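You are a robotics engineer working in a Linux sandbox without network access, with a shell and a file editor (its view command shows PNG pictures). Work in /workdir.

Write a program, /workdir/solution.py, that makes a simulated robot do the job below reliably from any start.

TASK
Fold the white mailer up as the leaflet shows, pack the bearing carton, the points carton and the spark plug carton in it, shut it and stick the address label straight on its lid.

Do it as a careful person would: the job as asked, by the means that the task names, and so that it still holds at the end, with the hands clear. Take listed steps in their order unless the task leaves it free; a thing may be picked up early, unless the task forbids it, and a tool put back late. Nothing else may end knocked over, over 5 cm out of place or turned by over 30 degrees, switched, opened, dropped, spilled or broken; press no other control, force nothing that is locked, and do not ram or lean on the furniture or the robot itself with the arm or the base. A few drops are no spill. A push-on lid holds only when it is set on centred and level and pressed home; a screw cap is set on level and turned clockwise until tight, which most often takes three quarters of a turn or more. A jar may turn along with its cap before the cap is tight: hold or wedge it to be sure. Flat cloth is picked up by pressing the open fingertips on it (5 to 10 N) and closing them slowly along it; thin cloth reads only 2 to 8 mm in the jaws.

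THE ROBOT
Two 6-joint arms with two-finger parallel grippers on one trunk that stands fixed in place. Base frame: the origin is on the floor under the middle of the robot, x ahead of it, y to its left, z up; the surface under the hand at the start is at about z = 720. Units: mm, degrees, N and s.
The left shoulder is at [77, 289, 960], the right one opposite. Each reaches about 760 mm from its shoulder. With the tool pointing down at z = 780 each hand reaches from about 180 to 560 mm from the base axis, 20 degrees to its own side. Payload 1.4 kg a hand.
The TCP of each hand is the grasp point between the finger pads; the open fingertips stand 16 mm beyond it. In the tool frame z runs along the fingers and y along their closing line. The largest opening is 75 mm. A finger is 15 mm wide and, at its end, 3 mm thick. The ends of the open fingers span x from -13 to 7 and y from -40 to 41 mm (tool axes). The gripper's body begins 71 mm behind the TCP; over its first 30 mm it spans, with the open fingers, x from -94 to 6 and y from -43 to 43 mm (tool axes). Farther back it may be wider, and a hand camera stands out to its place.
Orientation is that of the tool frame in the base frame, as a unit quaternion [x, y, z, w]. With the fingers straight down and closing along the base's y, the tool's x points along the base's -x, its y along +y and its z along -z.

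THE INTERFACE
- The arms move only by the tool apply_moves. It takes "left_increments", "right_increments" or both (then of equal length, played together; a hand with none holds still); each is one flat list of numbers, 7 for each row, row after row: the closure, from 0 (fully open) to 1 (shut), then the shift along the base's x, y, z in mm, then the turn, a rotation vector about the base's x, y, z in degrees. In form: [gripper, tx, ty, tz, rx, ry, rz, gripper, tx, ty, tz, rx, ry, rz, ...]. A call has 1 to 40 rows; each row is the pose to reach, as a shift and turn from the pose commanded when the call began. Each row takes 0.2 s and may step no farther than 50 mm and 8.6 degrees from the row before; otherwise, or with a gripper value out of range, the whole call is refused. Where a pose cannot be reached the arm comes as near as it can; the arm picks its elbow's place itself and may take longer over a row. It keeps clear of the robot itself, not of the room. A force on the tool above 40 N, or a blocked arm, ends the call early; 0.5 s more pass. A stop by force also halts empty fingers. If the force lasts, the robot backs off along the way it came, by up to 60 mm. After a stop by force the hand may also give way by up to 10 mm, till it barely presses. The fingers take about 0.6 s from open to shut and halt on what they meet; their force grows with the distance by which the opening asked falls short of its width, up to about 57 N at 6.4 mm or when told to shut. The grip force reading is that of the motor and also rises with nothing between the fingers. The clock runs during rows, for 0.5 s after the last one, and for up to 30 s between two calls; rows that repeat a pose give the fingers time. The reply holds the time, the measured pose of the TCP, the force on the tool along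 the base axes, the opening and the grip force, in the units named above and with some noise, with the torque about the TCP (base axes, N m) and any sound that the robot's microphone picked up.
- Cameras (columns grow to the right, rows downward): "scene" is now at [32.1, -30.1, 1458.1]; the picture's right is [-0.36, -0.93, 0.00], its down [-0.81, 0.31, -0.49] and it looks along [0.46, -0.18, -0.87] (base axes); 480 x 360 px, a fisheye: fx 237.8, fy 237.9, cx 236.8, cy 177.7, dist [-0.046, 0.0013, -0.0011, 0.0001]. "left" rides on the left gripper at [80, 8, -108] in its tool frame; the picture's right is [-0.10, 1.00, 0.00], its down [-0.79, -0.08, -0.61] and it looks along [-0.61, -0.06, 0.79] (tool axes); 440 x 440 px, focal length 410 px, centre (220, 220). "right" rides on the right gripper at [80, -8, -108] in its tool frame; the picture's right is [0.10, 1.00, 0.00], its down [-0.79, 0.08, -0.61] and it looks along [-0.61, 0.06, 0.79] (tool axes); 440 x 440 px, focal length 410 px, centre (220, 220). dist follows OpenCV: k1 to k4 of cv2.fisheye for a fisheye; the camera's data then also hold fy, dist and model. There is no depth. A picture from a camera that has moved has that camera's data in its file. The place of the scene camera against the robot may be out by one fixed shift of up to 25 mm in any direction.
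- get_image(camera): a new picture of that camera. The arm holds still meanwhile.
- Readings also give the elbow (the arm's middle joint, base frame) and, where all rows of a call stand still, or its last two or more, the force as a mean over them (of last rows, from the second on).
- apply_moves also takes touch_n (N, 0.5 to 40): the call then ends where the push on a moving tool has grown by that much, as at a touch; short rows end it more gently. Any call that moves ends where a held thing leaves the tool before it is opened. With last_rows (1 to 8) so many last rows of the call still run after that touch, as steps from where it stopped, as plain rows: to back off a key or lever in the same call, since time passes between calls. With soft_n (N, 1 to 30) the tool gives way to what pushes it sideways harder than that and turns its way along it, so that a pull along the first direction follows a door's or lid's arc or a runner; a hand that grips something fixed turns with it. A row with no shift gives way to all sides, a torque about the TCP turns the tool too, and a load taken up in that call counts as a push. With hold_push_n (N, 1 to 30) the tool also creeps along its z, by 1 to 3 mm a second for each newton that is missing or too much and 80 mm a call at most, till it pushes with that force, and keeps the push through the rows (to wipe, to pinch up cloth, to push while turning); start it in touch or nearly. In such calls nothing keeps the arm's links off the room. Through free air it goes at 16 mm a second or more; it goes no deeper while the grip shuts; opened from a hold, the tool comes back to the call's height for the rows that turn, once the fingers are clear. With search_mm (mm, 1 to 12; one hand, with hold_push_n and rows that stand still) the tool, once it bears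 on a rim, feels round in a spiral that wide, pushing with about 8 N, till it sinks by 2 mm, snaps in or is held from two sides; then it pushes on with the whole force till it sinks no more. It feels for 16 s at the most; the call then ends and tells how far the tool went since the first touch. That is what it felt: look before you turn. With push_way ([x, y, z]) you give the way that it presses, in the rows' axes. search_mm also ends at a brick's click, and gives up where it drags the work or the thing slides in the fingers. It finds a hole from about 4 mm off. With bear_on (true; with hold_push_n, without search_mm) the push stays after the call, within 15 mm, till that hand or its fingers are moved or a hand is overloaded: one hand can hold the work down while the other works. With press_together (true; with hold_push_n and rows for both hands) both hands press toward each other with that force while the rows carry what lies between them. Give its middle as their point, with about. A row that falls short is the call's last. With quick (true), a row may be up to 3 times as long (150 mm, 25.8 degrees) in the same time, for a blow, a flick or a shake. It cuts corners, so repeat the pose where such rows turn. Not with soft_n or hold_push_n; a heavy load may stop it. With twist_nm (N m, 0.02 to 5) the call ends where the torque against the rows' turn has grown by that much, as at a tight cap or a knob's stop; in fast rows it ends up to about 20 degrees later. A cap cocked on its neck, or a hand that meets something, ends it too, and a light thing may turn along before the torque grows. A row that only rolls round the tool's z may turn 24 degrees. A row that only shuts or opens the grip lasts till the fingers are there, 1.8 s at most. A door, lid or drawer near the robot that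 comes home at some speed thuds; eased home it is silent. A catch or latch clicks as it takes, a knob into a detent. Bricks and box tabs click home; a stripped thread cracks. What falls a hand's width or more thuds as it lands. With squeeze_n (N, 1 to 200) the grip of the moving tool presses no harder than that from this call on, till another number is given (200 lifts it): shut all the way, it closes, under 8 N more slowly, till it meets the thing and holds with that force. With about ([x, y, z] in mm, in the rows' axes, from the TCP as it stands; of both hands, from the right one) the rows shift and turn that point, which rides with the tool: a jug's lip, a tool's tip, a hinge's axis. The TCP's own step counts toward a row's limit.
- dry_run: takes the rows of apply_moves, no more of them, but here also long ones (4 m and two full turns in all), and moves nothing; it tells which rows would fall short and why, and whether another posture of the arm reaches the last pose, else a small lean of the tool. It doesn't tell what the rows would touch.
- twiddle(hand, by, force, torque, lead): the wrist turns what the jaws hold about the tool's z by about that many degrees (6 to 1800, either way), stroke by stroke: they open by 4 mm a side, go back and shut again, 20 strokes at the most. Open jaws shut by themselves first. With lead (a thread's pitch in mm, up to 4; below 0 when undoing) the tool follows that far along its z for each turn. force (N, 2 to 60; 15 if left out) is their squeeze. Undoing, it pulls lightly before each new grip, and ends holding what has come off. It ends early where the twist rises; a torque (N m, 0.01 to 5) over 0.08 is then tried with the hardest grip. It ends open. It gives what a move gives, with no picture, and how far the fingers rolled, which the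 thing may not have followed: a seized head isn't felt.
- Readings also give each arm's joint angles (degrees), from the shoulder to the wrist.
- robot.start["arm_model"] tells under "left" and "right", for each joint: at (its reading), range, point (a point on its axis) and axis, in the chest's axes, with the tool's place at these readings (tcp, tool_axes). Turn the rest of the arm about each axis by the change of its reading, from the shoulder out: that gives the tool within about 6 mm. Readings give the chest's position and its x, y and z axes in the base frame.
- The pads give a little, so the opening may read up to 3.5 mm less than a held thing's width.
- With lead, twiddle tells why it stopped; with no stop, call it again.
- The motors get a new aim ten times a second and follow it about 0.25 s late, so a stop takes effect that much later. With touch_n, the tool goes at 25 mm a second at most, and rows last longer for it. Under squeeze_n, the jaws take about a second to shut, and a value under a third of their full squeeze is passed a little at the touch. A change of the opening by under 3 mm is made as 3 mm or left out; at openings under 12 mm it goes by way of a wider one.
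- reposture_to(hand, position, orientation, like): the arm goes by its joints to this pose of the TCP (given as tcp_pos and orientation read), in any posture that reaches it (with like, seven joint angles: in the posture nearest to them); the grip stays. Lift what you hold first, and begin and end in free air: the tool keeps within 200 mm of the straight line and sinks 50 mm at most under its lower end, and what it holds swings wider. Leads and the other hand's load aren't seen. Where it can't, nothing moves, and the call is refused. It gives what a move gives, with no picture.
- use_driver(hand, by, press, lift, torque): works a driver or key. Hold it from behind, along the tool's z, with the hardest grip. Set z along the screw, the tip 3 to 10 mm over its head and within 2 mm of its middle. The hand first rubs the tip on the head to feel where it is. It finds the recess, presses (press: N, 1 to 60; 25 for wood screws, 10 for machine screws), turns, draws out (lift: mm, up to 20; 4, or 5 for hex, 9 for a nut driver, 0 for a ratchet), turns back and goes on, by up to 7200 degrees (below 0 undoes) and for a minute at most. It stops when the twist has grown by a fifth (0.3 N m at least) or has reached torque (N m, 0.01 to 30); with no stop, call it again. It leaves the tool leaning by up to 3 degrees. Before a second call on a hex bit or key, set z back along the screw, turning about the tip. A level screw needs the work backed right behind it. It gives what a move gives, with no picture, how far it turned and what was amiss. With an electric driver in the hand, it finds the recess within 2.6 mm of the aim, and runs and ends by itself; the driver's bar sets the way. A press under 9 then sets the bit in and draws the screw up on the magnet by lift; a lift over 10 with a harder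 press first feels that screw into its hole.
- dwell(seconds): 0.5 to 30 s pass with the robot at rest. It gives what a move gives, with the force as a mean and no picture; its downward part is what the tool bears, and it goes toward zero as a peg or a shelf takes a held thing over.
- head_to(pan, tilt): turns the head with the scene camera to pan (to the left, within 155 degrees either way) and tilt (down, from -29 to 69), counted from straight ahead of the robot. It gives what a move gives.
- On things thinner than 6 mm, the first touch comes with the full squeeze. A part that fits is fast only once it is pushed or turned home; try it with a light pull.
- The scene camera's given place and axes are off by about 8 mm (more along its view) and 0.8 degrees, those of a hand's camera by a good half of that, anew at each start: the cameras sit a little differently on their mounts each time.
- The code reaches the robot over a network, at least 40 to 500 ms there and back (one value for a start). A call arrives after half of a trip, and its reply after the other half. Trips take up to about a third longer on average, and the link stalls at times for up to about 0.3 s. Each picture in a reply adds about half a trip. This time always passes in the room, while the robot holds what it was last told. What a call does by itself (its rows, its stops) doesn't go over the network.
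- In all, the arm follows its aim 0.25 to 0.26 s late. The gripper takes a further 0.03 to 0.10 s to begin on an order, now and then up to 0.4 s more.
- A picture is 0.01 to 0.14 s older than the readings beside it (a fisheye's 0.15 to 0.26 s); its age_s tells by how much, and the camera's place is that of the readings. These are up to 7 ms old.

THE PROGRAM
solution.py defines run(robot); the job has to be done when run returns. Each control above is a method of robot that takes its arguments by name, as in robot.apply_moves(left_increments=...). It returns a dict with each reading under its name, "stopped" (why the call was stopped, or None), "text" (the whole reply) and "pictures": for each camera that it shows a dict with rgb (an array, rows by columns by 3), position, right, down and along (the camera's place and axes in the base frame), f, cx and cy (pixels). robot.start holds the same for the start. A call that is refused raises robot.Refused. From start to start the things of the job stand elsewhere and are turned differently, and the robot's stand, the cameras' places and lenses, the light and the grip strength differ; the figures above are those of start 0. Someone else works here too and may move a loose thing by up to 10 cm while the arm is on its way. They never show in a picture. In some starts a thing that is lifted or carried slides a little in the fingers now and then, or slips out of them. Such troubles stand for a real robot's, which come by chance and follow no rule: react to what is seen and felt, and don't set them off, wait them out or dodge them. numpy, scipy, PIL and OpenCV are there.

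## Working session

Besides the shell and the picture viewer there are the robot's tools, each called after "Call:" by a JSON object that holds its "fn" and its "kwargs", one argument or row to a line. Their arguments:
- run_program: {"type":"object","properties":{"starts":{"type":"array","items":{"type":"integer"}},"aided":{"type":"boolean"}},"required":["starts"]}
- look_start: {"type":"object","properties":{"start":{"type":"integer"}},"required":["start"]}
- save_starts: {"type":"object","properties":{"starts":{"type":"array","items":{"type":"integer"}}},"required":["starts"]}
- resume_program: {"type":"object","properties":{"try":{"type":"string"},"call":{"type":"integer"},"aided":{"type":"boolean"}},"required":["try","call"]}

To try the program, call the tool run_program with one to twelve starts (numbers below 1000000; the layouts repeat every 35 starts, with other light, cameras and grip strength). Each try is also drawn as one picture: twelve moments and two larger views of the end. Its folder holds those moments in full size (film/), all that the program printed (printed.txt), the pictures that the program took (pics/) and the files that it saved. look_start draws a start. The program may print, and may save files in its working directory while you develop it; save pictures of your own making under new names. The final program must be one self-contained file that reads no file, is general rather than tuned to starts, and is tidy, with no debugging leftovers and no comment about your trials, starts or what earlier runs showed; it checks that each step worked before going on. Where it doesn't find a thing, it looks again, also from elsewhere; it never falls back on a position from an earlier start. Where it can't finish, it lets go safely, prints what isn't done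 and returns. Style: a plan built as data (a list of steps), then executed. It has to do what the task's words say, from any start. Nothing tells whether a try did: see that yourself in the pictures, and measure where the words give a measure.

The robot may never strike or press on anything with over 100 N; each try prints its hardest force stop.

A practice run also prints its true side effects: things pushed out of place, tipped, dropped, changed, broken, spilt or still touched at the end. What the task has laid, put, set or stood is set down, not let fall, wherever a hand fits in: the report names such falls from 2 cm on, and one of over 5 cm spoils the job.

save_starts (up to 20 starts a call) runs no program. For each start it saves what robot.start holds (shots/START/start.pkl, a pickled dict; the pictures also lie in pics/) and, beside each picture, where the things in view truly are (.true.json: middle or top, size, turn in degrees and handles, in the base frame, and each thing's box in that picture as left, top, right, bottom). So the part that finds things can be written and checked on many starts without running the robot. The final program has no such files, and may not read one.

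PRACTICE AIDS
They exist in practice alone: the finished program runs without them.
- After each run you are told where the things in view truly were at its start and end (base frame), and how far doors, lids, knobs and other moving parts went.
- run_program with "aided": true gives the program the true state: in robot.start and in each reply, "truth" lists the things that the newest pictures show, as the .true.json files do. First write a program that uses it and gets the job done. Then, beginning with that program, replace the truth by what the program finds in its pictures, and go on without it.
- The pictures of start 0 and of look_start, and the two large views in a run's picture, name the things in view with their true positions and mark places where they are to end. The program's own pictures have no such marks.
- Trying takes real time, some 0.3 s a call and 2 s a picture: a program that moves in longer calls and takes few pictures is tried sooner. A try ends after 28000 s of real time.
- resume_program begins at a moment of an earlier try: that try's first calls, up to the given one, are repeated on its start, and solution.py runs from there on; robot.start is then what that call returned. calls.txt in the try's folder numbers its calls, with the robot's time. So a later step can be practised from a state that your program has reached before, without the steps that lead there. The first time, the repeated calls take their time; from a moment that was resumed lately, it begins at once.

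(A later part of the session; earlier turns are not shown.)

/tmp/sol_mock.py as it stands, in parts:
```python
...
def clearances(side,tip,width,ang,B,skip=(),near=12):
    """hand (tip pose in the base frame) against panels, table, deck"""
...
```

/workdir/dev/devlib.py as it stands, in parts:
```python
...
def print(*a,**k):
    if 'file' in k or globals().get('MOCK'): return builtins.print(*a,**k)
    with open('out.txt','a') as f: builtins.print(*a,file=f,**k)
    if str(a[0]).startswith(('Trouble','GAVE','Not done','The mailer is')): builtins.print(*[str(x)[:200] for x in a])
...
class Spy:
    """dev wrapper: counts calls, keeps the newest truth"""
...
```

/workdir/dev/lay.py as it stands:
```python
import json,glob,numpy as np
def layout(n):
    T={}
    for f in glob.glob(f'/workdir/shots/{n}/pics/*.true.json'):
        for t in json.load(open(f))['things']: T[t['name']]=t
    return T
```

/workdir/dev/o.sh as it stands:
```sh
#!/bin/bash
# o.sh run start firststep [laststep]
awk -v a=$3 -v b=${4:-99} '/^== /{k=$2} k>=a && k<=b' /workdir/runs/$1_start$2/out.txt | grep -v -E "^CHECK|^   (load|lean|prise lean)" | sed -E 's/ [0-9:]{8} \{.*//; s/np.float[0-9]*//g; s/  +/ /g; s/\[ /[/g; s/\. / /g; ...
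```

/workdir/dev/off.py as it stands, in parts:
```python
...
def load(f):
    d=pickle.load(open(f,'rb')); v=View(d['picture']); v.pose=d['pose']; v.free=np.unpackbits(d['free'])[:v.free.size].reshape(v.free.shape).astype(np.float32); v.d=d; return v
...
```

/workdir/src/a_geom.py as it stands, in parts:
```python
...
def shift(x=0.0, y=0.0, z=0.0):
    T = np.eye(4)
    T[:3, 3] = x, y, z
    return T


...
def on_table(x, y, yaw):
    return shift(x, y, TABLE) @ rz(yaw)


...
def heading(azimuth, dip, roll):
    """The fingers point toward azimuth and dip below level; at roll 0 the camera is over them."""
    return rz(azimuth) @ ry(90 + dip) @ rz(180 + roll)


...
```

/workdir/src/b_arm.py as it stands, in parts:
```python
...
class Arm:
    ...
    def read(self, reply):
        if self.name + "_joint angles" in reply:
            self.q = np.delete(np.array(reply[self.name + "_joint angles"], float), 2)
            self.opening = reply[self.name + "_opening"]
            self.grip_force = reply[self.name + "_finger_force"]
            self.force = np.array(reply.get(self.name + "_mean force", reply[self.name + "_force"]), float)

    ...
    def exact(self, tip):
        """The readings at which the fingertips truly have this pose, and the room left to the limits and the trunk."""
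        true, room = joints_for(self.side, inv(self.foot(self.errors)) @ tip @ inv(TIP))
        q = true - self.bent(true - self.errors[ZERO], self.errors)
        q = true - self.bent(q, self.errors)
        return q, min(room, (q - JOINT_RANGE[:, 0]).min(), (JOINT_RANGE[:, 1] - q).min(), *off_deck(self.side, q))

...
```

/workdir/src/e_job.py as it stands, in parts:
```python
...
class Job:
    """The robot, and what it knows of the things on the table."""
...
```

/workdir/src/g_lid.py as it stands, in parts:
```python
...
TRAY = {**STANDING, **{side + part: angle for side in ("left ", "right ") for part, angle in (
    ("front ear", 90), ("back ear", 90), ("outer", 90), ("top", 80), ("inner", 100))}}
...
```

View /tmp/s.png

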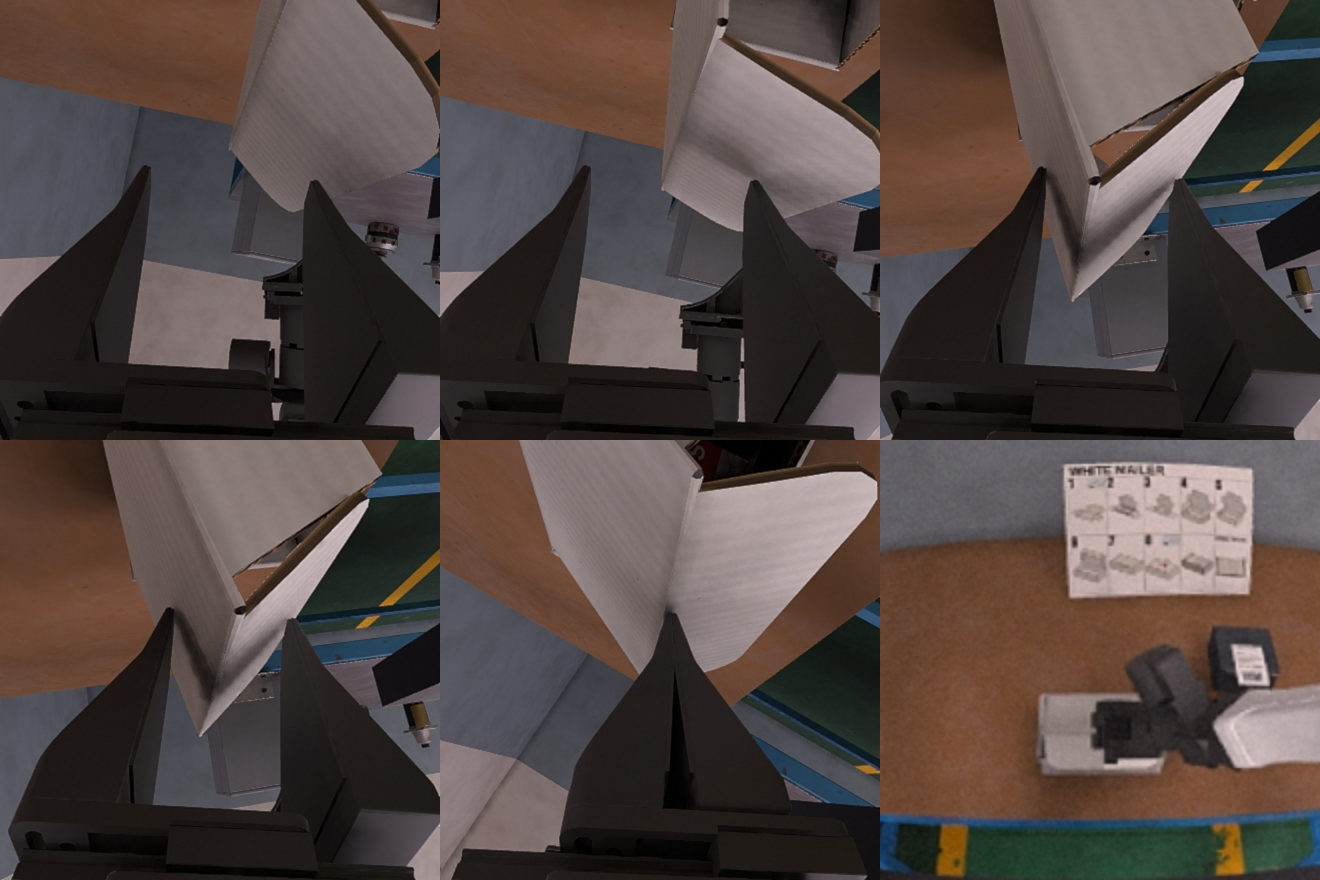

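View /workdir/runs/094_start21/film.png

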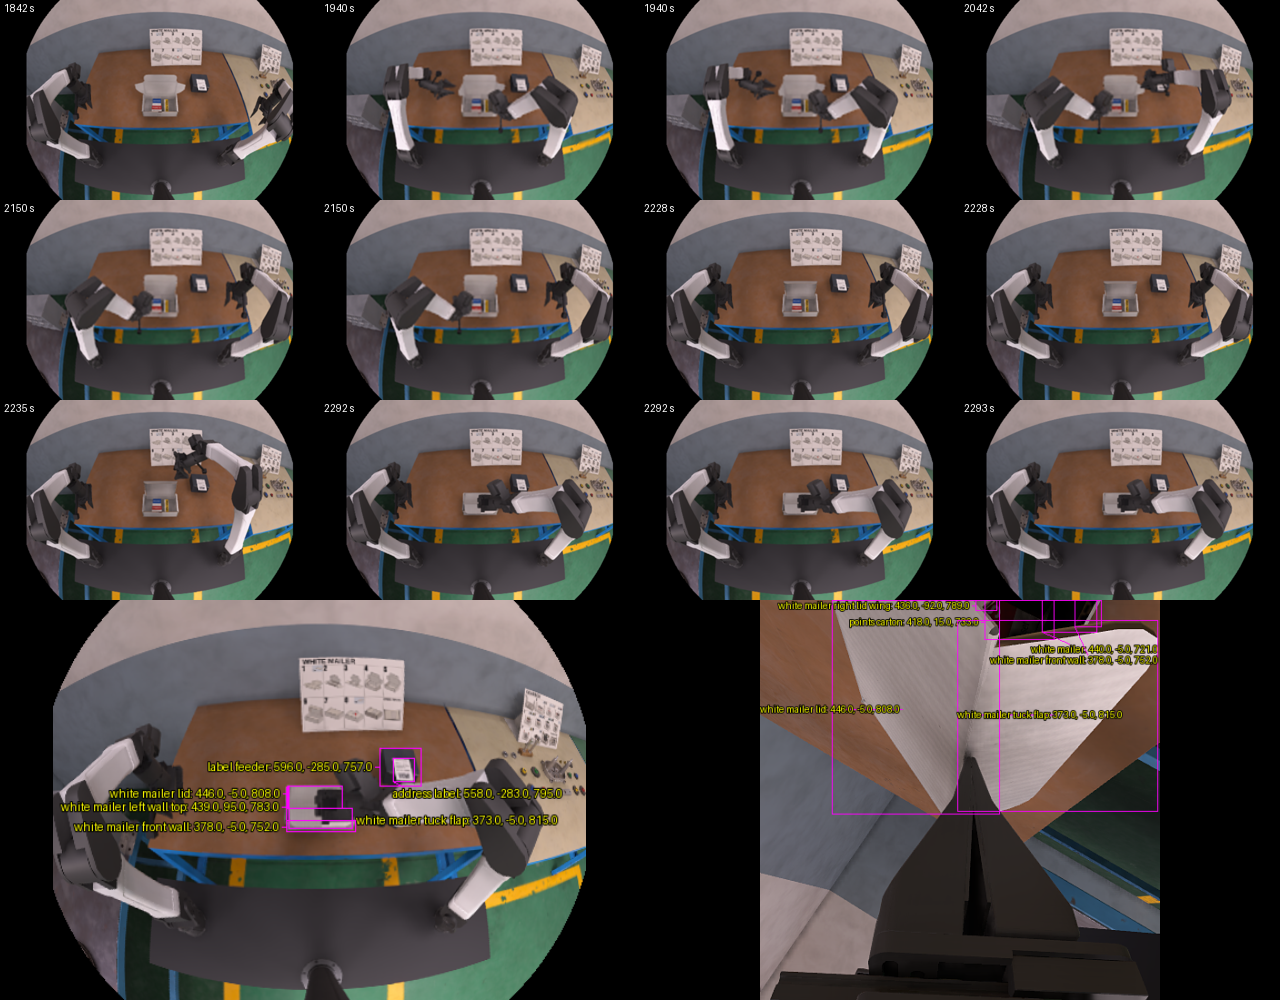

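```bash
cd /workdir; W=150 dev/o.sh 093 21 19 | tail -24; tail -24 runs/093_start21/moves.txt | cut -c1-150; grep -l "lid=9[0-9]\|lid=8[89]" runs/*/out.txt runs/*/printed.txt | head -20
```

```text
[1358] a28 r [18.6 -8.5 136.7] F[0 1.1 4.8] w34 g8 bW=91 fW=90 Llidwing=103 lid=35 Rlidwing=103 tuck=115 [429,-6,721] -90
[1360] a32 r [18.7 -13.4 131.4] F[0.5 -0.2 4.4] w34 g7 bW=91 fW=90 Llidwing=103 lid=40 Rlidwing=103 tuck=115 [429,-6,721] -90
[1362] a37 r [17.7 -8 128.7] F[-0.5 -0.2 3.3] w25 g5 bW=91 fW=90 Llidwing=103 lid=47 Rlidwing=103 tuck=115 [443,-4,721] -90
[1364] a42 r [16.9 -14.2 121.8] F[-1.4 0.1 2.8] w19 g7 bW=91 fW=90 Llidwing=103 lid=54 Rlidwing=103 tuck=113 [447,-3,721] -89
[1366] a46 r [20.4 -16.4 115.3] F[-0.9 -0.2 2.1] w11 g2 bW=91 fW=90 Llidwing=103 lid=62 Rlidwing=103 tuck=76 [458,-4,721] -87
 [1367] STOP stopped in row 1 (right hand): the held thing left the tool; the commanded pose is now the measured one
 stop dev ('r', array([0.4, -0.7, 2.6, -2.2, 2.4, -0.8]), array([9., 2]), array([34., 22., 118., 6., 70., -57]))
[1370] a51 r [23.2 -24.6 102.5] F[-0.9 0.5 0.9] w0 g16 bW=91 fW=90 Llidwing=103 lid=70 Rlidwing=103 tuck=69 [460,-4,721] -87
[1372] a56 r [22.5 -26.4 98.1] F[-0.3 0.2 1.5] w0 g16 bW=91 fW=90 Llidwing=103 lid=72 Rlidwing=103 tuck=69 [460,-4,721] -87
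[1375] a60 r [22.8 -27.8 91.8] F[0.5 -1 2.7] w0 g15 bW=91 fW=90 Llidwing=103 lid=74 tuck=69 [460,-4,721] -87
[1378] a65 r [22.8 -29.6 85.3] F[0.7 -0.9 2.7] w0 g15 bW=91 fW=90 Llidwing=103 lid=77 tuck=69 [460,-4,721] -87
[1381] a70 r [21.9 -35.5 75.1] F[0.4 -1.1 2 ] w0 g15 bW=91 fW=90 Llidwing=103 lid=78 Rlidwing=103 tuck=69 [460,-4,721] -87
[1385] p72 r [20.6 -50.5 60.8] F[0.3 0 1.7] w66 g0 fW=90 Llidwing=103 lid=68 tuck=70 [478,-2,721] -85
[1387] p76 r [23 -52 59] F[-0 -0.5 -0.7] w66 g1 fW=90 Llidwing=103 lid=66 tuck=77 [478,-2,721] -85
[1389] p81 r [22.6 -52.6 53.4] F[0.9 -1.8 1.7] w66 g0 fW=90 Llidwing=103 lid=68 tuck=77 [478,-2,721] -85
[1391] p85 r [23.1 -53.3 47.3] F[0.9 -1.7 1.9] w66 g0 fW=90 Llidwing=103 lid=71 tuck=77 [478,-2,721] -85
[1393] p90 r [22.4 -53.5 42.6] F[0.9 -2.1 2 ] w66 g0 fW=90 Llidwing=103 lid=73 tuck=78 [478,-2,721] -85
[1395] press r [36 -71 19] F[-0.5 -0.1 0.9] w66 g0 fW=90 Llidwing=103 lid=47 tuck=69 [478,-2,721] -85
[1397] press r [37.3 -72.1 17.5] F[-0.3 -0.1 4.7] w66 g0 fW=90 Llidwing=103 lid=47 tuck=69 [478,-2,721] -85
[1399] home r [37.3 -72.1 17.5] F[0.7 -1 6.4] w66 g0 fW=90 Llidwing=103 lid=47 tuck=69 [478,-2,721] -85
[1406] lid seen at 78 l [-150.1 -2.7 121.3] F[-0.7 -2.2 -0.5] w74 g0 LWtop=78 lid=42 RWtop=76 tuck=68 [478,-3,721] -85
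Trouble as I tried to shut the lid: it isn't seen to be done.
GAVE UP shut the lid
[1411] failed l [-371 -104.1 189.8] F[-0.4 1.8 0.5] w74 r [370.3 -106.7 193 ] F[-0.1 0 -0.9] w66 | fW=90 LWtop=78 lid=42 tuck=68 | [478, -3, 721] yaw 
1353 r want[ 20.  16. 146.] miss[ -1. -10.   1.] push[-0.9 -1.6 -3.9] w35 g9 dq[ 0.  0.  1. -0.  2.  0.]
1355 r want[ 20.   9. 142.] miss[ -1. -11.   0.] push[-0.8 -1.1 -3.8] w34 g8 dq[ 1. -0.  2. -1.  2.  0.]
1357 r want[ 20.   3. 138.] miss[ -2. -11.  -1.] push[-0.8 -0.2 -3.8] w34 g8 dq[ 0. -0.  2. -2.  2. -0.]
1359 r want[ 20.  -3. 133.] miss[ -1. -11.  -1.] push[-0.7  0.8 -3.7] w34 g7 dq[-0.  0.  1. -2.  3. -0.]
1361 r want[ 20.  -9. 127.] miss[ -1. -10.  -2.] push[-0.6  1.8 -3.6] w34 g7 dq[-0. -0.  1. -3.  3. -1.]
1363 r want[ 20. -14. 121.] miss[-3. -0.  1.] push[-0.4  1.7 -3.3] w19 g7 dq[ 0. -0.  1. -1.  3. -1.]
1365 r want[ 20. -19. 115.] miss[-3.  0.  1.] push[ 0.   1.6 -2.9] w19 g7 dq[-0. -0.  1.  0.  3. -1.]
1369 r want[ 20. -23. 108.] miss[ 3. -3. -7.] push[ 0.1  1.4 -2.7] w0 g15 dq[ 0. -1.  1. -1.  2. -0.]
1371 r want[ 20. -26. 101.] miss[ 3. -1. -3.] push[ 0.1  1.3 -1.7] w0 g15 dq[ 0. -0.  1. -1.  1. -1.]
1373 r want[ 20. -29.  94.] miss[ 3.  1. -2.] push[ 0.1  1.1 -1.2] w0 g16 dq[ 0.  1.  1. -1.  1. -0.]
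1376 r want[ 20. -31.  87.] miss[ 2.  1. -1.] push[ 0.   0.7 -0.6] w0 g16 dq[ 0.  1.  1. -1.  1. -0.]
1379 r want[ 20. -33.  79.] miss[ 1. -3. -3.] push[-0.1  0.4 -0.3] w0 g16 dq[ 0.  1.  1. -1.  1. -0.]
1382 r want[ 20. -33.  79.] miss[ 1. -2. -3.] push[-0.1  0.4 -0.3] w40 g0 dq[ 0.  1.  0. -1.  1. -0.]
1383 r want[ 20. -44.  68.] miss[ 2. -5. -6.] push[-0.1 -0.4 -1. ] w66 g0 dq[-0.  1.  0.  2. -1.  1.]
1386 r want[ 20. -48.  64.] miss[ 2. -2. -3.] push[ 0.1  0.1 -1.1] w66 g0 dq[-1. -1. -1.  2. -1.  0.]
1388 r want[ 20. -50.  58.] miss[ 2. -3. -4.] push[ 0.   0.5 -1.1] w66 g0 dq[-1.  1. -1.  1. -1.  0.]
1390 r want[ 20. -51.  52.] miss[ 2. -2. -3.] push[ 0.   0.7 -1.1] w66 g0 dq[-1.  1. -1.  0. -1.  0.]
1392 r want[ 20. -52.  46.] miss[ 3. -1. -3.] push[-0.   0.9 -1. ] w66 g0 dq[-1.  1. -1.  0. -1.  0.]
1394 r want[ 20. -52.  46.] miss[ 15. -19. -26.] push[ 0.  0. -6.] w66 g0 dq[-0.  1.  0.  1. -1.  1.]
1396 r want[ 20. -52.  46.] miss[ 18. -20. -28.] push[ 0.  0. -9.] w66 g0 dq[-0.  2.  1.  4. -1.  1.]
1400 r want[ 20. -52. 126.] miss[-1. -0.  1.] push[0. 0. 0.] w66 g0 dq[-0. -1. -1.  2. -0. -1.]
1401 r want[ 370. -107.  190.] miss[-0. -1. -0.] push[0. 0. 0.] w66 g0 dq[-0. -1. -1.  1.  1.  1.]
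1402 l want[-150.   -0.  120.] miss[-1. -4.  1.] push[0. 0. 0.] w74 g0 dq[ 0.  1. -1.  0. -1. -1.]
1407 l want[-370. -105.  190.] miss[-1.  2.  0.] push[0. 0. 0.] w74 g0 dq[-0. -1.  1. -0.  1.  1.]
runs/092_start21/out.txt
runs/062_start18/printed.txt
runs/066_start18/printed.txt
runs/067_start18/printed.txt
runs/068_start18/printed.txt
runs/069_start18/printed.txt
```

```bash
cd /workdir; W=150 dev/o.sh 092 21 19 19| tail -26 | head -22; echo; grep -E "^\[[0-9]+\] (a[0-9]|p[0-9]|squeezed|press|home)" runs/069_start18/printed.txt | cut -c1-150 | head -30
```

```text
[1348] t113 r [19.4 27.3 154.4] F[1.4 -4 3.9] w47 g3 bW=91 fW=90 Llidwing=84 lid=8 Rlidwing=103 tuck=115 [427,7,721] -89
[1351] t113 r [19.6 27 154.4] F[1 -2.5 4.2] w47 g2 bW=91 fW=90 Llidwing=84 lid=8 Rlidwing=103 tuck=115 [427,7,721] -89
[1355] squeezed r [18.8 22.6 153.7] F[1.3 -3.8 4.1] w41 g8 bW=91 fW=90 Llidwing=84 lid=13 Rlidwing=103 tuck=116 [427,7,721] -89
[1357] a18 r [17.7 4.1 145.8] F[-0.3 2.7 5.4] w36 g9 bW=91 fW=90 Llidwing=84 lid=26 Rlidwing=103 tuck=115 [426,7,721] -89
[1359] a23 r [17.4 -5.3 142 ] F[-0.2 1.5 5.3] w31 g11 bW=91 fW=90 Llidwing=86 lid=33 Rlidwing=103 tuck=116 [426,7,721] -89
[1361] a28 r [18.6 -10.7 136.5] F[-0.4 0.3 5.4] w31 g10 bW=91 fW=90 Llidwing=87 lid=38 Rlidwing=103 tuck=116 [426,7,721] -89
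[1363] a32 r [19.1 -15.8 131 ] F[-0.3 -0.8 5 ] w31 g9 bW=91 fW=90 Llidwing=88 lid=42 Rlidwing=103 tuck=116 [426,7,721] -89
[1365] a37 r [19.3 -7.1 127.9] F[-0.7 -0.9 3.3] w15 g5 bW=91 fW=90 Llidwing=88 lid=55 Rlidwing=103 tuck=100 [453,8,721] -86
 [1366] STOP stopped in row 2 (right hand): the held thing left the tool; the commanded pose is now the measured one
 stop dev ('r', array([0.6, -0.7, 1.6, -1.9, 2.6, 0.1]), array([4., 3]), array([32., 26., 107., 19., 65., -57]))
[1369] a42 r [21.1 -12.7 114.2] F[-0.7 0.7 1.5] w0 g42 fW=90 Llidwing=88 lid=65 Rlidwing=103 tuck=69 [462,9,721] -83
[1371] a46 r [21.3 -13.8 113.3] F[-0.6 1.2 1.2] w0 g42 fW=90 Llidwing=88 lid=65 Rlidwing=103 tuck=69 [462,9,721] -83
[1373] a51 r [21.3 -21.3 105.2] F[-0.4 1 0.8] w0 g43 fW=90 Llidwing=88 lid=67 Rlidwing=103 tuck=69 [462,9,721] -83
[1375] a56 r [21.2 -27.5 98.1] F[-0.3 0.7 0.9] w0 g42 fW=90 Llidwing=88 lid=67 Rlidwing=103 tuck=69 [462,9,721] -83
[1378] a60 r [21.2 -29.4 93 ] F[0.6 -1 2.2] w0 g43 bW=91 fW=90 Llidwing=88 lid=68 tuck=69 [462,9,721] -83
[1381] a65 r [21.3 -31.3 85.7] F[0.7 -0.5 1.9] w0 g42 bW=91 fW=90 Llidwing=89 lid=71 tuck=70 [462,9,721] -83
[1384] a70 r [21.3 -33.2 77.4] F[0.5 -0.6 2.4] w0 g42 bW=91 fW=90 Llidwing=89 lid=74 tuck=70 [462,9,721] -83
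[1388] p72 r [21 -48.6 66 ] F[0.1 -0.4 1.6] w66 g0 fW=90 Llidwing=89 lid=62 tuck=74 [479,11,721] -81
[1390] p76 r [21.2 -46.1 65.5] F[0.1 -0.8 -0.8] w66 g0 fW=90 Llidwing=89 lid=61 tuck=81 [479,11,721] -81
[1392] p81 r [21.3 -48.3 56.9] F[0.9 -1.7 2.1] w66 g0 fW=90 Llidwing=89 lid=64 tuck=82 [479,11,721] -81
[1394] p85 r [21.6 -48.3 52.1] F[1 -1.8 1.7] w66 g0 fW=90 Llidwing=89 lid=66 tuck=82 [479,11,721] -81
[1396] p90 r [20 -49 46] F[0.9 -2.1 2.3] w66 g0 fW=90 Llidwing=89 lid=68 tuck=83 [479,11,721] -81

[1107] a38 l [-122.8   35.    81.8] F[-0.1 -0.9  0.3] w40 r [16.7 -4.  99.3] F[ 1.1 -0.8  0.7] w0 | bW=91 fW=90 LinW=101 LoutW=90 LWtop=78 lid=91 RinW
[1117] a30 l [-123.    34.1   80.5] F[ 0.2 -0.5  0.4] w40 r [16.3 -8.7 92.2] F[-0.4  0.1 -1.1] w0 | bW=91 fW=90 LinW=101 LoutW=90 LWtop=78 lid=91 RinW
[1125] a20 l [-122.7   34.1   80.8] F[-0.1 -0.7  0.6] w40 r [ 17.2 -13.3  82.7] F[ 1.7 -0.8  1.2] w0 | bW=91 fW=90 LinW=101 LoutW=90 LWtop=78 lid=91 R
[1135] a10 l [-122.9   32.7   79.6] F[ 0.1 -0.5  0.2] w40 r [ 17.8 -16.   71.7] F[ 1.7 -0.5 -0.6] w0 | bW=91 fW=90 LinW=101 LoutW=90 LWtop=78 lid=91 R
[1146] a5 l [-122.9   32.4   78.8] F[ 0.1 -0.4  0.4] w40 r [ 15.8 -16.6  67.7] F[0.3 0.5 1.9] w0 | bW=91 fW=90 LinW=101 LoutW=90 LWtop=78 lid=92 RinW=
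[1159] pressed l [17.8 22.7 66.4] F[-0.3 -0.9 11.8] w0 r [ 14.9 -16.9  67.7] F[-1.1  1.2  1.6] w0 | bW=91 fW=90 LinW=101 LWtop=78 lid=91 RinW=99 RoutW
```

```bash
cd /workdir; ls runs/062_start18 runs/065_start18 | head -40 | tr '\n' ' '; for r in 062 063 064 065 066; do echo == $r; grep -E "lid=" runs/${r}_start18/printed.txt | sed -E 's/  +/ /g; s/(LinW|LoutW|LWtop|RinW|RoutW|RWtop|fW|bW|LfE|RfE|LbE|RbE)=[-0-9]+ ?//g' | cut -c1-190 | awk -v r=$r 'r=="062"||r=="066"' | head -26; done
```

```text
runs/062_start18: calls.txt ck_shut.pkl film film.png log.txt moves.txt pics printed.txt s_861_astride_left.png s_868_lid15_left.png s_875_lid30_left.png s_882_lid45_left.png s_889_lid60_left.png s_896_lid75_left.png s_903_lid90_left.png s_914_shut_scene.png s_918_end_scene.png solution.py  runs/065_start18: calls.txt ck_shut.pkl film film.png log.txt moves.txt pics printed.txt s_1008_s7.0_right.png s_1009_s7.0_scene.png s_1020_s9.0_right.png s_1021_s9.0_scene.png s_1032_shut_scene.png s_1035_end_scene.png s_933_start_scene.png s_945_before_right.png s_952_s1.0_right.png s_953_s1.0_scene.png s_960_s2.0_right.png == 062
[861] astride l [-19.6 46.2 171.6] F[0.2 1.9 6.5] w29 g3 Llidwing=103 lid=4 Rlidwing=103 tuck=115 [431,24,721] -86
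[863] lid5 l [-20.1 36.6 168. ] F[0.2 1.4 6.7] w29 g3 Llidwing=103 lid=8 Rlidwing=103 tuck=115 [431,24,721] -86
[865] lid10 l [-20.1 30.9 166.4] F[-0.2 1.1 7.1] w29 g4 Llidwing=103 lid=11 Rlidwing=103 tuck=115 [431,24,721] -86
[868] lid15 l [-21.4 19.5 158.3] F[-0.3 0.1 5.3] w29 g5 Llidwing=103 lid=19 Rlidwing=103 tuck=115 [434,25,721] -86
[870] lid20 l [-21.2 17.1 157.2] F[-0.8 0.4 7.1] w29 g5 Llidwing=103 lid=21 Rlidwing=103 tuck=115 [434,25,721] -86
[872] lid25 l [-21.6 8.6 151.2] F[-0.6 0.4 7.2] w28 g4 Llidwing=103 lid=27 Rlidwing=103 tuck=115 [434,25,721] -86
[875] lid30 l [-21.2 -4.3 139.3] F[-0.2 0.1 5.6] w28 g3 Llidwing=103 lid=37 Rlidwing=103 tuck=115 [434,25,721] -86
[877] lid35 l [-22.1 -11.1 131.5] F[-0.1 0.3 3.7] w28 g2 Llidwing=103 lid=42 Rlidwing=103 tuck=115 [434,25,721] -86
[879] lid40 l [-22.1 -14.3 127.8] F[-0.2 0. 4. ] w28 g2 Llidwing=103 lid=45 Rlidwing=103 tuck=115 [434,25,721] -86
[882] lid45 l [-22.1 -18.2 122.2] F[0. 0.4 3.9] w28 g1 Llidwing=103 lid=49 Rlidwing=103 tuck=115 [434,25,721] -86
[884] lid50 l [-21.7 -21.1 115.3] F[0.7 1.2 1.5] w28 g1 Llidwing=103 lid=54 Rlidwing=103 tuck=115 [436,24,721] -86
[886] lid55 l [-21.5 -24.4 108.7] F[0.5 1.3 1.3] w28 g2 Llidwing=103 lid=58 Rlidwing=103 tuck=115 [436,24,721] -86
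[889] lid60 l [-21.6 -27.4 102.3] F[0.5 1.4 1.2] w28 g1 Llidwing=103 lid=62 Rlidwing=103 tuck=115 [436,24,721] -86
[891] lid65 l [-20.7 -31.7 93.6] F[-0.7 0.4 2.7] w28 g1 Llidwing=103 lid=67 Rlidwing=103 tuck=114 [435,23,721] -86
[893] lid70 l [-19. -39.8 84.4] F[-0.8 0.1 2.6] w36 g0 Llidwing=103 lid=71 Rlidwing=103 tuck=104 [430,20,721] -88
[896] lid75 l [-18.1 -48.8 72.6] F[-0.7 0.2 2.5] w53 g1 Llidwing=103 lid=75 Rlidwing=103 tuck=104 [427,20,721] -87
[898] lid80 l [-17.9 -49.7 66.1] F[-0.3 0.5 3. ] w56 g0 Llidwing=103 lid=79 Rlidwing=103 tuck=103 [427,20,721] -87
[900] lid85 l [-19.2 -52.9 55.9] F[0.1 1.1 2.5] w56 g1 Llidwing=103 lid=86 Rlidwing=103 tuck=103 [427,20,721] -87
[903] lid90 l [-19.9 -53.5 48. ] F[-0.2 0.8 2.5] w56 g1 Llidwing=103 lid=92 Rlidwing=103 tuck=103 [427,20,721] -87
[905] press l [-19.1 -52.3 49.1] F[-0. -0. 7.4] w57 g1 Llidwing=103 lid=92 Rlidwing=103 tuck=103 [427,20,721] -87
[907] press l [-19.4 -51.8 48.9] F[-0.9 -1.3 11.2] w57 g2 Llidwing=103 lid=92 Rlidwing=103 tuck=103 [427,20,721] -87
[909] press l [-19.3 -51.1 49.5] F[-0.5 -0.6 12.9] w57 g3 Llidwing=103 lid=92 Rlidwing=103 tuck=103 [427,20,721] -87
[911] home l [-19.7 -51.3 48.9] F[-0.5 -0.4 13.4] w57 g3 Llidwing=103 lid=92 Rlidwing=103 tuck=103 [427,20,721] -87
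[914] shut l [-19.4 -53.8 126.6] F[-0.1 -0.5 -1. ] w56 g0 Llidwing=103 lid=58 Rlidwing=103 tuck=104 [423,21,721] -86
== 063
== 064
== 065
== 066
[945] before r [ 21.8 68.7 221.6] F[-0.4 0.5 -0.5] w59 g0 Llidwing=103 lid=-5 Rlidwing=103 tuck=58 [434,35,721] -86
[947] t58 r [ 19.3 69.1 206.6] F[-0.9 2.7 1.2] w59 g0 Llidwing=103 lid=-3 Rlidwing=103 tuck=64 [434,35,721] -86
[949] t60 r [ 20.1 54.6 206.3] F[-0.6 3.2 0.9] w59 g0 Llidwing=103 lid=0 Rlidwing=103 tuck=64 [434,35,721] -86
[952] t62 r [ 20.5 42.6 202.7] F[-1.1 2.9 1.2] w59 g0 Llidwing=103 lid=5 Rlidwing=103 tuck=65 [434,35,721] -86
[954] t66 r [ 20.4 32.1 195.9] F[-0.7 2.5 2.2] w59 g0 Llidwing=103 lid=9 Rlidwing=103 tuck=72 [434,35,721] -86
[956] t71 r [ 20.6 24.8 188.9] F[-0.8 2.8 2.7] w59 g0 Llidwing=103 lid=11 Rlidwing=103 tuck=80 [434,35,721] -86
[958] t77 r [ 20.4 26. 184.7] F[ 0.4 -1.6 1.8] w59 g0 Llidwing=103 lid=11 Rlidwing=103 tuck=83 [434,35,721] -86
[960] t83 r [ 21.9 22.5 175.9] F[ 0.6 -2.3 2.5] w59 g0 Llidwing=103 lid=14 Rlidwing=103 tuck=89 [434,35,721] -86
[962] t89 r [ 22.2 20.1 168.8] F[ 0.9 -2.3 2.9] w56 g0 Llidwing=103 lid=15 Rlidwing=103 tuck=95 [434,35,721] -86
[964] t95 r [ 22.4 17.4 162.1] F[ 0.8 -3.3 3.5] w53 g0 Llidwing=103 lid=16 Rlidwing=103 tuck=100 [434,35,721] -86
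[966] t101 r [ 22.4 19.5 158.8] F[ 1.4 -4.1 3.7] w53 g1 Llidwing=103 lid=16 Rlidwing=103 tuck=106 [434,35,721] -86
[968] t107 r [ 22.1 22.5 154.5] F[ 1.4 -4. 4.3] w50 g1 Llidwing=103 lid=16 Rlidwing=103 tuck=115 [434,35,721] -86
[971] t113 r [ 21.9 20.7 152.8] F[ 2.2 -4.8 4.9] w47 g2 Llidwing=103 lid=16 Rlidwing=103 tuck=115 [434,35,721] -86
[974] t113 r [ 21.8 20.8 153. ] F[ 2.3 -4.9 4.9] w47 g2 Llidwing=103 lid=16 Rlidwing=103 tuck=115 [434,35,721] -86
[978] squeezed r [ 19.9 19.5 151.8] F[ 1.7 -4.2 5.6] w37 g11 Llidwing=103 lid=18 Rlidwing=103 tuck=116 [441,36,721] -89
[980] a18 r [ 17.4 10.6 148.6] F[-0.3 1.9 6.7] w37 g11 Llidwing=103 lid=22 Rlidwing=103 tuck=115 [441,36,721] -89
[982] a23 r [ 17. 3.1 143.6] F[-0.7 1.4 6.2] w37 g10 Llidwing=103 lid=26 Rlidwing=103 tuck=115 [441,36,721] -89
[984] a28 r [ 18.2 -2.6 138.5] F[-0.7 0.7 5.6] w37 g10 Llidwing=103 lid=31 Rlidwing=103 tuck=115 [441,36,721] -89
[986] a32 r [ 18.5 -8.9 132.7] F[-1. 0.3 4.5] w37 g10 Llidwing=103 lid=36 Rlidwing=103 tuck=115 [441,36,721] -89
[988] a37 r [ 18.6 -13.7 126.8] F[-1.6 -0.2 3.9] w37 g10 Llidwing=103 lid=41 Rlidwing=103 tuck=115 [441,36,721] -89
[990] a42 r [ 20.3 -13.2 123. ] F[-1.2 -0.4 2.8] w32 g6 Llidwing=103 lid=47 Rlidwing=103 tuck=115 [448,36,721] -89
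[992] a46 r [ 19.2 -16.9 118.5] F[-1.4 0.1 2.4] w29 g9 Llidwing=103 lid=52 Rlidwing=103 tuck=115 [449,36,721] -88
[994] a51 r [ 19.1 -20.5 111.9] F[-2. -0.2 1.6] w29 g9 Llidwing=103 lid=56 Rlidwing=103 tuck=115 [449,36,721] -88
[996] a56 r [ 18.8 -24.6 105. ] F[-1.8 0.5 1. ] w29 g8 Llidwing=103 lid=60 Rlidwing=103 tuck=115 [449,36,721] -88
[999] a60 r [ 18.6 -28. 97.1] F[-0.6 -1.5 3.4] w28 g10 Llidwing=103 lid=64 Rlidwing=103 tuck=115 [450,36,721] -88
[1002] a65 r [ 19.7 -30.8 91.1] F[-0.6 -1.3 3.5] w28 g8 Llidwing=103 lid=68 Rlidwing=103 tuck=115 [450,34,721] -88
```

```bash
cd /workdir; for r in 063 064 065 066; do echo == $r; grep -E "tuck=" runs/${r}_start18/printed.txt | sed -E 's/  +/ /g; s/(LinW|LoutW|LWtop|RinW|RoutW|RWtop|fW|bW|LfE|RfE|LbE|RbE|Llidwing|Rlidwing)=[-0-9]+ ?//g' | cut -c1-120 | awk -v r=$r '(r=="066" && NR>26) || (r=="065" && NR>8) || (r=="064" && NR%2==0)' | head -22; done
```

```text
== 063
== 064
[689] packed l [-220.2 -36.3 173.6] F[ 0.1 0.4 -0.4] w59 r [219.2 -39.6 169.5] F[-0.4 0.2 -1. ] w47 | lid=0 tuck=0 | [43
[769] turned l [-80.3 35.9 145.1] F[-0.1 -4. 4. ] w2 g55 lid=3 tuck=0 [431,26,721] -89
[798] astride l [-67.7 44.7 129.7] F[-1.6 1.6 -1. ] w45 g0 lid=-2 tuck=0 [431,26,721] -89
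[854] turned r [ 86.3 35.6 142.8] F[ 1.5 -1.2 -0.7] w2 g55 lid=0 tuck=0 [432,31,722] -88
[920] turned r [ 64.1 94.6 180.1] F[ 1. -2.4 1.6] w2 g55 lid=-16 tuck=99 [435,34,722] -86 tilt 1
== 065
[963] s2.3 r [ 22.3 46.1 182.1] F[ 3.2 -2.8 7.3] w49 g0 lid=13 tuck=67 [434,35,721] -86
[965] s2.7 r [ 22.3 44.7 180.8] F[ 4. -3.2 9.2] w45 g2 lid=13 tuck=70 [434,35,721] -86
[969] s3.0 r [ 21.2 38.3 178.4] F[ 5. -4.2 11.6] w43 g2 lid=15 tuck=72 [434,35,721] -86
[971] s3.3 r [ 22. 19.1 169.4] F[ 3. -4.5 11.6] w40 g2 lid=24 tuck=73 [434,35,721] -86
[973] s3.7 r [ 23.6 4.5 158.4] F[ 2. -3.7 9.6] w40 g3 lid=33 tuck=73 [434,35,721] -86
[977] s4.0 r [ 26.7 26.9 136.5] F[ 1.2 -4. 2.2] w37 g1 lid=50 tuck=64 [478,42,721] -76
[979] s4.3 r [ 25.7 26.4 137.1] F[-0.4 2.3 2.6] w37 g0 lid=50 tuck=63 [478,42,721] -76
[981] s4.7 r [ 24.4 25.5 137.9] F[-0.9 2.9 1.9] w34 g0 lid=51 tuck=62 [479,43,721] -76
[985] s5.0 r [ 25.1 18.4 132.5] F[-1.1 2.9 1.1] w34 g0 lid=52 tuck=61 [479,43,721] -76
[987] s5.2 r [ 28.8 7.8 127. ] F[-1.2 3.2 1.4] w34 g1 lid=54 tuck=59 [479,42,721] -76
[989] s5.4 r [ 28. 1.6 125.2] F[-1.2 3.1 0.9] w34 g0 lid=55 tuck=58 [479,42,721] -76
[991] s5.6 r [ 27.5 -6.5 122.3] F[-0.8 3. 0.7] w34 g0 lid=58 tuck=58 [479,42,721] -76
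[993] s5.8 r [ 26.7 -10.4 120.3] F[-0.6 2.9 0.6] w34 g0 lid=59 tuck=58 [479,42,721] -76
[997] s6.0 r [ 21.7 -17.4 117.8] F[-1.1 2.3 0.6] w34 g0 lid=61 tuck=58 
[999] s6.2 r [ 24.5 -25. 108.6] F[-0.8 1.4 1.2] w34 g0 lid=64 tuck=58 
[1001] s6.4 r [ 25. -29.9 101. ] F[-0.3 1.1 1. ] w34 g0 lid=66 tuck=58 
[1003] s6.6 r [ 23.9 -31.7 95.3] F[0.4 0.5 0.9] w34 g0 lid=68 tuck=58 
[1005] s6.8 r [ 23.1 -32.7 89.5] F[ 1.6 -0.8 2.6] w34 g0 lid=70 tuck=58 
[1009] s7.0 r [ 20.6 -37.4 81.8] F[ 1.3 -0.6 2.3] w34 g0 lid=71 tuck=58 
[1011] s7.4 r [ 17.4 -37.2 81.8] F[ 1.5 -1.9 1.9] w43 g0 lid=70 tuck=59 
[1013] s7.8 r [ 15.4 -44.6 75.8] F[ 1.2 -1. 1.7] w51 g0 lid=70 tuck=59 
[1015] s8.2 r [ 16.1 -51.6 65. ] F[ 1.1 -1.5 1.8] w56 g0 lid=73 tuck=60 
== 066
[1005] a70 r [ 20.1 -32.6 81.4] F[-1.5 -0.1 2.7] w27 g7 lid=74 tuck=115 [450,34,721] -88
[1009] p72 r [ 30.3 -49.6 60.2] F[0.3 1.1 1.9] w66 g1 lid=81 tuck=97 [460,34,721] -87
[1011] p76 r [ 20.5 -52.5 62.8] F[-0.2 -0.3 -0.9] w66 g0 lid=82 tuck=97 [460,34,721] -87
[1013] p81 r [ 18.9 -50.9 60.4] F[ 0.9 -1.3 2.1] w66 g0 lid=82 tuck=96 [460,34,721] -87
[1015] p85 r [ 17.9 -48.5 58. ] F[ 1. -1.7 2.7] w66 g0 lid=84 tuck=95 [460,34,721] -87
[1017] p90 r [ 17. -46.9 52.5] F[ 1.2 -1.8 3.2] w66 g1 lid=87 tuck=93 [460,34,721] -87
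[1019] press r [ 18.5 -51.7 45.9] F[-0.5 0.4 4.9] w66 g2 lid=91 tuck=88 [460,34,721] -87
[1021] press r [ 17.5 -52.7 44.7] F[-0.2 -0.3 7.9] w66 g2 lid=91 tuck=88 [460,34,721] -87
[1023] press r [ 15.8 -53. 44.8] F[-0.8 -0.6 11.1] w66 g3 lid=91 tuck=88 [460,34,721] -87
[1025] home r [ 15.8 -53. 44.9] F[ 0. -1.5 12.3] w66 g3 lid=91 tuck=88 [460,34,721] -87
[1028] shut r [ 20. -52.2 125.7] F[-0.3 -0.3 -1.3] w66 g0 lid=92 tuck=88 [460,34,721] -87
[1031] end l [-212.9 -26.9 176.9] F[ 0.4 0.4 -0.2] w40 r [ 19.1 -50.1 129. ] F[-0.7 0.2 -1.3] w66 | lid=92 tuck=88 | [46
```

```bash
cd /workdir; grep -n "def heading" -A12 src/a_geom.py; grep -n "def by_finger" -A8 src/a_geom.py; cat dev/shape.py | cut -c1-220; grep -n "class Station" -A62 src/e_place.py
```

```text
132:def heading(azimuth, dip, roll):
133-    """The fingers point toward azimuth and dip below level; at roll 0 the camera is over them."""
134-    return rz(azimuth) @ ry(90 + dip) @ rz(180 + roll)
135-
136-
137-def by_finger(T, toward, width):
138-    """The pose at which one finger, the one farthest toward the given way, has its tip where T has its origin."""
139-    return T @ shift(0, -np.sign(T[:3, 1] @ toward) * (width / 2 + 2), 0)
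140-
141-
142-def between(x, table):
143-    """The rest of a table's row, interpolated at the value x of its first column."""
144-    table = np.asarray(table, float)
137:def by_finger(T, toward, width):
138-    """The pose at which one finger, the one farthest toward the given way, has its tip where T has its origin."""
139-    return T @ shift(0, -np.sign(T[:3, 1] @ toward) * (width / 2 + 2), 0)
140-
141-
142-def between(x, table):
143-    """The rest of a table's row, interpolated at the value x of its first column."""
144-    table = np.asarray(table, float)
145-    return [np.interp(x, table[:, 0], column) for column in table.T[1:]]
from scipy.spatial import ConvexHull, cKDTree
def _hullpts(v,step=4):
    v=np.array(v,float); h=ConvexHull(v); out=[]
    for a,b,c in v[h.simplices]:
        n=int(max(np.linalg.norm(a-b),np.linalg.norm(a-c),np.linalg.norm(b-c))/step)+1
        i,j=np.meshgrid(np.arange(n+1),np.arange(n+1)); m=i+j<=n
        out.append(a+np.outer(i[m]/n,b-a)+np.outer(j[m]/n,c-a))
    p=np.vstack(out); _,k=np.unique((p/(step*0.7)).round(),axis=0,return_index=True); return np.vstack([p[k],v])
def _box(x,y,z): return [(a,b,c) for a in x for b in y for c in z]
def _cyl(c,r,z): return [(c[0]+r*cos(a),c[1]+r*sin(a),h) for a in range(0,360,30) for h in z]
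FINGER=[_hullpts([(-4,0,16.5),(6,0,16.5),(-4,1.5,16.5),(6,1.5,16.5),(6,0,0),(6,6,0),(-13,0,0),(-10,6,0)],2),
        _hullpts([(6,0,0),(6,6,0),(-13,0,0),(-10,6,0),(-30,0,-10),(-50,0,-32),(6,13,-20),(-35,13,-20),(6,0,-57),(6,30,-45),(6,30,-57),(-70,0,-45),(-60,28,-45),(-90,0,-53),(-90,0,-57),(-90,28,-57)])]
FINGER=np.vstack(FINGER)
PLATE=_hullpts(_box((-95,6),(-50,50),(-57,-85)),6); MOTOR=_hullpts(_cyl((-44,0),29,(-85,-195)),7)
def hand_points(side,width):
    cam=_hullpts(_box((76,100),(8*side-14,8*side+14),(-104,-132)),6); stalk=_hullpts(_box((-15,80),(-6,6),(-118,-128)),6)
    f=FINGER+[0,width/2,0]
    return dict(f1=f,f2=f*[1,-1,1],plate=PLATE,motor=MOTOR,cam=cam,stalk=stalk)
_HP={}
def hand_cloud(side,width):
    k=(side,round(width))
    if k not in _HP:
        d=hand_points(side,k[1]); _HP[k]=np.vstack(list(d.values())),np.concatenate([[n]*len(p) for n,p in d.items()])
    return _HP[k]
def hand_gap(Ta,wa,Tb,wb):
    a,na=hand_cloud(1,wa); b,nb=hand_cloud(-1,wb)
    d,i=cKDTree(apply(Ta,a)).query(apply(Tb,b)); j=d.argmin(); return d[j],na[i[j]],nb[j]
def _panelpts(name,step=3):
    o=np.array(PANELS[name][3]); lo,hi=o.min(0),o.max(0)
    g=np.array([(x,y) for x in np.arange(lo[0],hi[0],step) for y in np.arange(lo[1],hi[1],step) if cv2.pointPolygonTest(o.astype(np.float32),(float(x),float(y)),False)>=0])
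    g=np.vstack([g,edge_points(o,2)[0][:,:2]]); return np.c_[g,np.full(len(g),CARD/2)]
_PP={}; TOUCH=set()
_BLOCK=_hullpts(_box((-32,32),(-30,30),(25,95)),9); _LINK=_hullpts(_box((-100,-20),(-34,34),(-30,45)),10)
def wrist_cloud(side,q):
    """the wrist's motor block and the end of the forearm, in the base frame"""
    _,P,A=chain(side,q); z=A[4]*side; x=unit(P[4]-P[3]); T=shift(*P[4]); T[:3,:3]=np.c_[x,np.cross(z,x),z]
    u=unit(P[2]-P[3]); ring=np.array([30*(cos(a)*A[3]+sin(a)*np.cross(A[3],u)) for a in range(0,360,30)])
    return np.vstack([apply(T,_BLOCK),apply(T,_LINK),(P[3]+np.arange(0,200,12)[:,None,None]*u+ring).reshape(-1,3)])
def clearances(side,tip,width,ang,B,skip=(),near=12):
    """hand (tip pose in the base frame) against panels, table, deck"""
    if not _PP: _PP.update({n:_panelpts(n) for n in PANELS})
    p,names=hand_cloud(side,width); p=apply(tip@inv(TIP),p); wc=wrist_cloud(side,joints_for(side,tip@inv(TIP))[0]); p=np.vstack([p,wc]); names=np.r_[names,['wrist']*len(wc)]; tree=cKDTree(apply(inv(B),p)); out=[]
    for n in PANELS:
        if n in skip: continue
        d,i=tree.query(apply(folded(n,ang),_PP[n]),distance_upper_bound=near+2); j=d.argmin()
        if d[j]<near:
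            along=-apply(inv(tip),p[i[j]])[2]
            if not(along<20 and (abs(folded(n,ang)[2,2])>0.999 or n in TOUCH)): out.append('%s:%s@%.0f=%.0f'%(n,names[i[j]],along,d[j]-1.4))
    body=p[apply(inv(tip),p)[:,2]<-30]
    if body[:,2].min()<TABLE+near: out.append('table=%.0f'%(body[:,2].min()-TABLE))
    q,room=joints_for(side,tip@inv(TIP)); P=chain(side,q)[1]
    if room<10: out.append('ROOM=%.0f q=%s'%(room,q.round()))
    if (P[4][0]<205 and P[4][2]<975) or ((p[:,0]<165)&(p[:,2]>800)&(p[:,2]<920)).any(): out.append('DECK')
    return out
7:class Station:
8-    """Where the mailer lies for a stage of the work: as near to a handy place as may be, with room for all that it
9-    and the low parts of the hands sweep. The farther left it lies, the more it is turned."""
10-
11-    def __init__(self, x, y, most_y, turn, card, hands):
12-        self.x, self.y, self.most_y, self.turn, self.card = x, y, most_y, turn, card
13-        self.rim = np.vstack([edge_points(polygon, 8)[0] for polygon in card + hands])
14-
15-    def yaw(self, y):
16-        return -90 + self.turn * (y - self.y)
17-
18-    def cost(self, frame, room):
19-        x, y = frame[:2, 3]
20-        lack = max(0, 15 - room(apply(frame, self.rim)).min())
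21-        return np.square([(x - self.x) / 12, (y - self.y) / 50, wrap(yaw_of(frame) - self.yaw(y)) / 4, lack / 2]).sum()
22-
23-    def place(self, job):
24-        room = distance_to(job.clutter)
25-        return min((on_table(x, y, self.yaw(y) + skew) for x, y, skew in product(
26-            range(self.x, self.x - 55, -6), range(self.y - 60, self.most_y + 1, 10), (-4, 0, 4))), key=lambda T: self.cost(T, room))
27-
28-    def suits(self, job):
29-        """Whether the mailer lies well enough where it is."""
30-        room, best = distance_to(job.clutter), self.place(job)
31-        return self.cost(job.frame, room) < self.cost(best, room) + 2 or max(np.divide(gap(best, job.frame), (9, 3))) < 1
32-
33-
34-FLAT = Station(416, 20, 180, 0.12, [BLANK, box(-250, 250, -160, 70)], [box(0, 271, -135, 65)])
35-LEFT_SIDE = Station(415, 10, 180, 0.08, [box(-275, 233, -125, 125)], [])
36-RIGHT_SIDE = Station(395, 10, 240, 0.03, [box(-110, 275, -125, 125)], [box(0, 303, -171, 186), box(0, 360, -156, 96)])
37-SHUTTING = Station(440, 0, 120, 0.0, [box(-150, 150, -100, 100)], [box(0, 195, -100, 130)])
38-STATIONS = (FLAT, LEFT_SIDE, RIGHT_SIDE, SHUTTING)
39-PIVOT = shift(0, 60)            # the middle of the flat blank
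40-
41-
42-def drag_route(job, target):
43-    """Poses of the flat blank, a stroke apart, that take it to target past the things that can't be moved."""
44-    room = distance_to(job.clutter | (GRID[..., 0] < 120))
45-    rim = edge_points(BLANK, 12)[0]
46-    frame_at = lambda p: on_table(*p) @ inv(PIVOT)
47-    clear = lambda p: room(apply(frame_at(p), rim)).min()
48-    start, end = (np.r_[(T @ PIVOT)[:2, 3], yaw_of(T)] for T in (job.frame, target))
49-    needed, turn, routes = min(20, clear(start) - 3, clear(end) - 3), wrap(end[2] - start[2]), []
50-    for yaw in start[2] + np.array([turn, turn - 360 * np.sign(turn)]):
51-        routes.append([start, np.r_[end[:2], yaw]])
52-        routes += [[start, np.r_[x, y, start[2]], np.r_[x, y, yaw], np.r_[end[:2], yaw]]
53-                   for x in range(400, 501, 20) for y in range(0, 261, 20)]
54-    strokes = lambda a, b: max(np.linalg.norm((b - a)[:2]) / 110, abs(b - a)[2] / 45)
55-    for route in sorted(routes, key=lambda route: sum(map(strokes, route, route[1:])) + 0.01 * len(route)):
56-        legs = [(a, b) for a, b in zip(route, route[1:]) if strokes(a, b) > 0.12 or b is route[-1]]
57-        if all(clear(p) >= needed for a, b in legs for p in np.linspace(a, b, 2 + int(8 * strokes(a, b)))):
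58-            return [frame_at(p) for a, b in legs for p in np.linspace(a, b, 2 + int(strokes(a, b)))[1:]]
59-    raise Failed("there is no room to turn the mailer")
60-
61-
62-def between_frames(A, B, count):
63-    """Frames of the mailer, evenly from A to B."""
64-    return [blend(A @ PIVOT, B @ PIVOT, s) @ inv(PIVOT) for s in np.linspace(0, 1, count)]
65-
66-
67-def drag(job, target):
68-    """One stroke: both hands press on the flat blank and slide it to target."""
69-    frames = between_frames(job.frame, target, 3 + int(max(np.divide(gap(job.frame @ PIVOT, target @ PIVOT), (20, 8)))))
```

```bash
cd /workdir; cat > dev/backscan.py <<'E'
import sys,os; sys.argv=sys.argv[:1]
exec(open('/workdir/dev/mock.py').read().split('#MAIN')[0])
class R: start=pickle.load(open('/workdir/shots/21/start.pkl','rb')); Refused=KeyError
job=Job(Spy(R())); L=job.left
base={**TRAY,'tuck':114,'left wing':104,'right wing':104}
frames=[on_table(432,0,-88),on_table(452,-10,-93),on_table(440,110,-90),on_table(452,-10,-87)]
for x in (-60,-40,-20):
  out=[]
  for az in range(-60,1,10):
    for dip in range(25,76,10):
      for roll in range(-180,180,15):
        T=shift(x,67,44)@heading(az,dip,roll)
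        room=min(L.exact(F@T)[1] for F in frames)
        if room<3: continue
        bad=[c for lid in (10,40) for c in clearances(1,frames[0]@T,0,{**base,'lid':lid},frames[0],near=6) if 'ROOM' not in c and not (c.startswith('back') and float(c.split('=')[1])>0.5)]
        if not bad: out.append((round(room),az,dip,roll))
  print(x,sorted(out)[::-1][:14])
E
timeout 550 python3 dev/backscan.py
```

```text
-60 []
-40 []
-20 []
```

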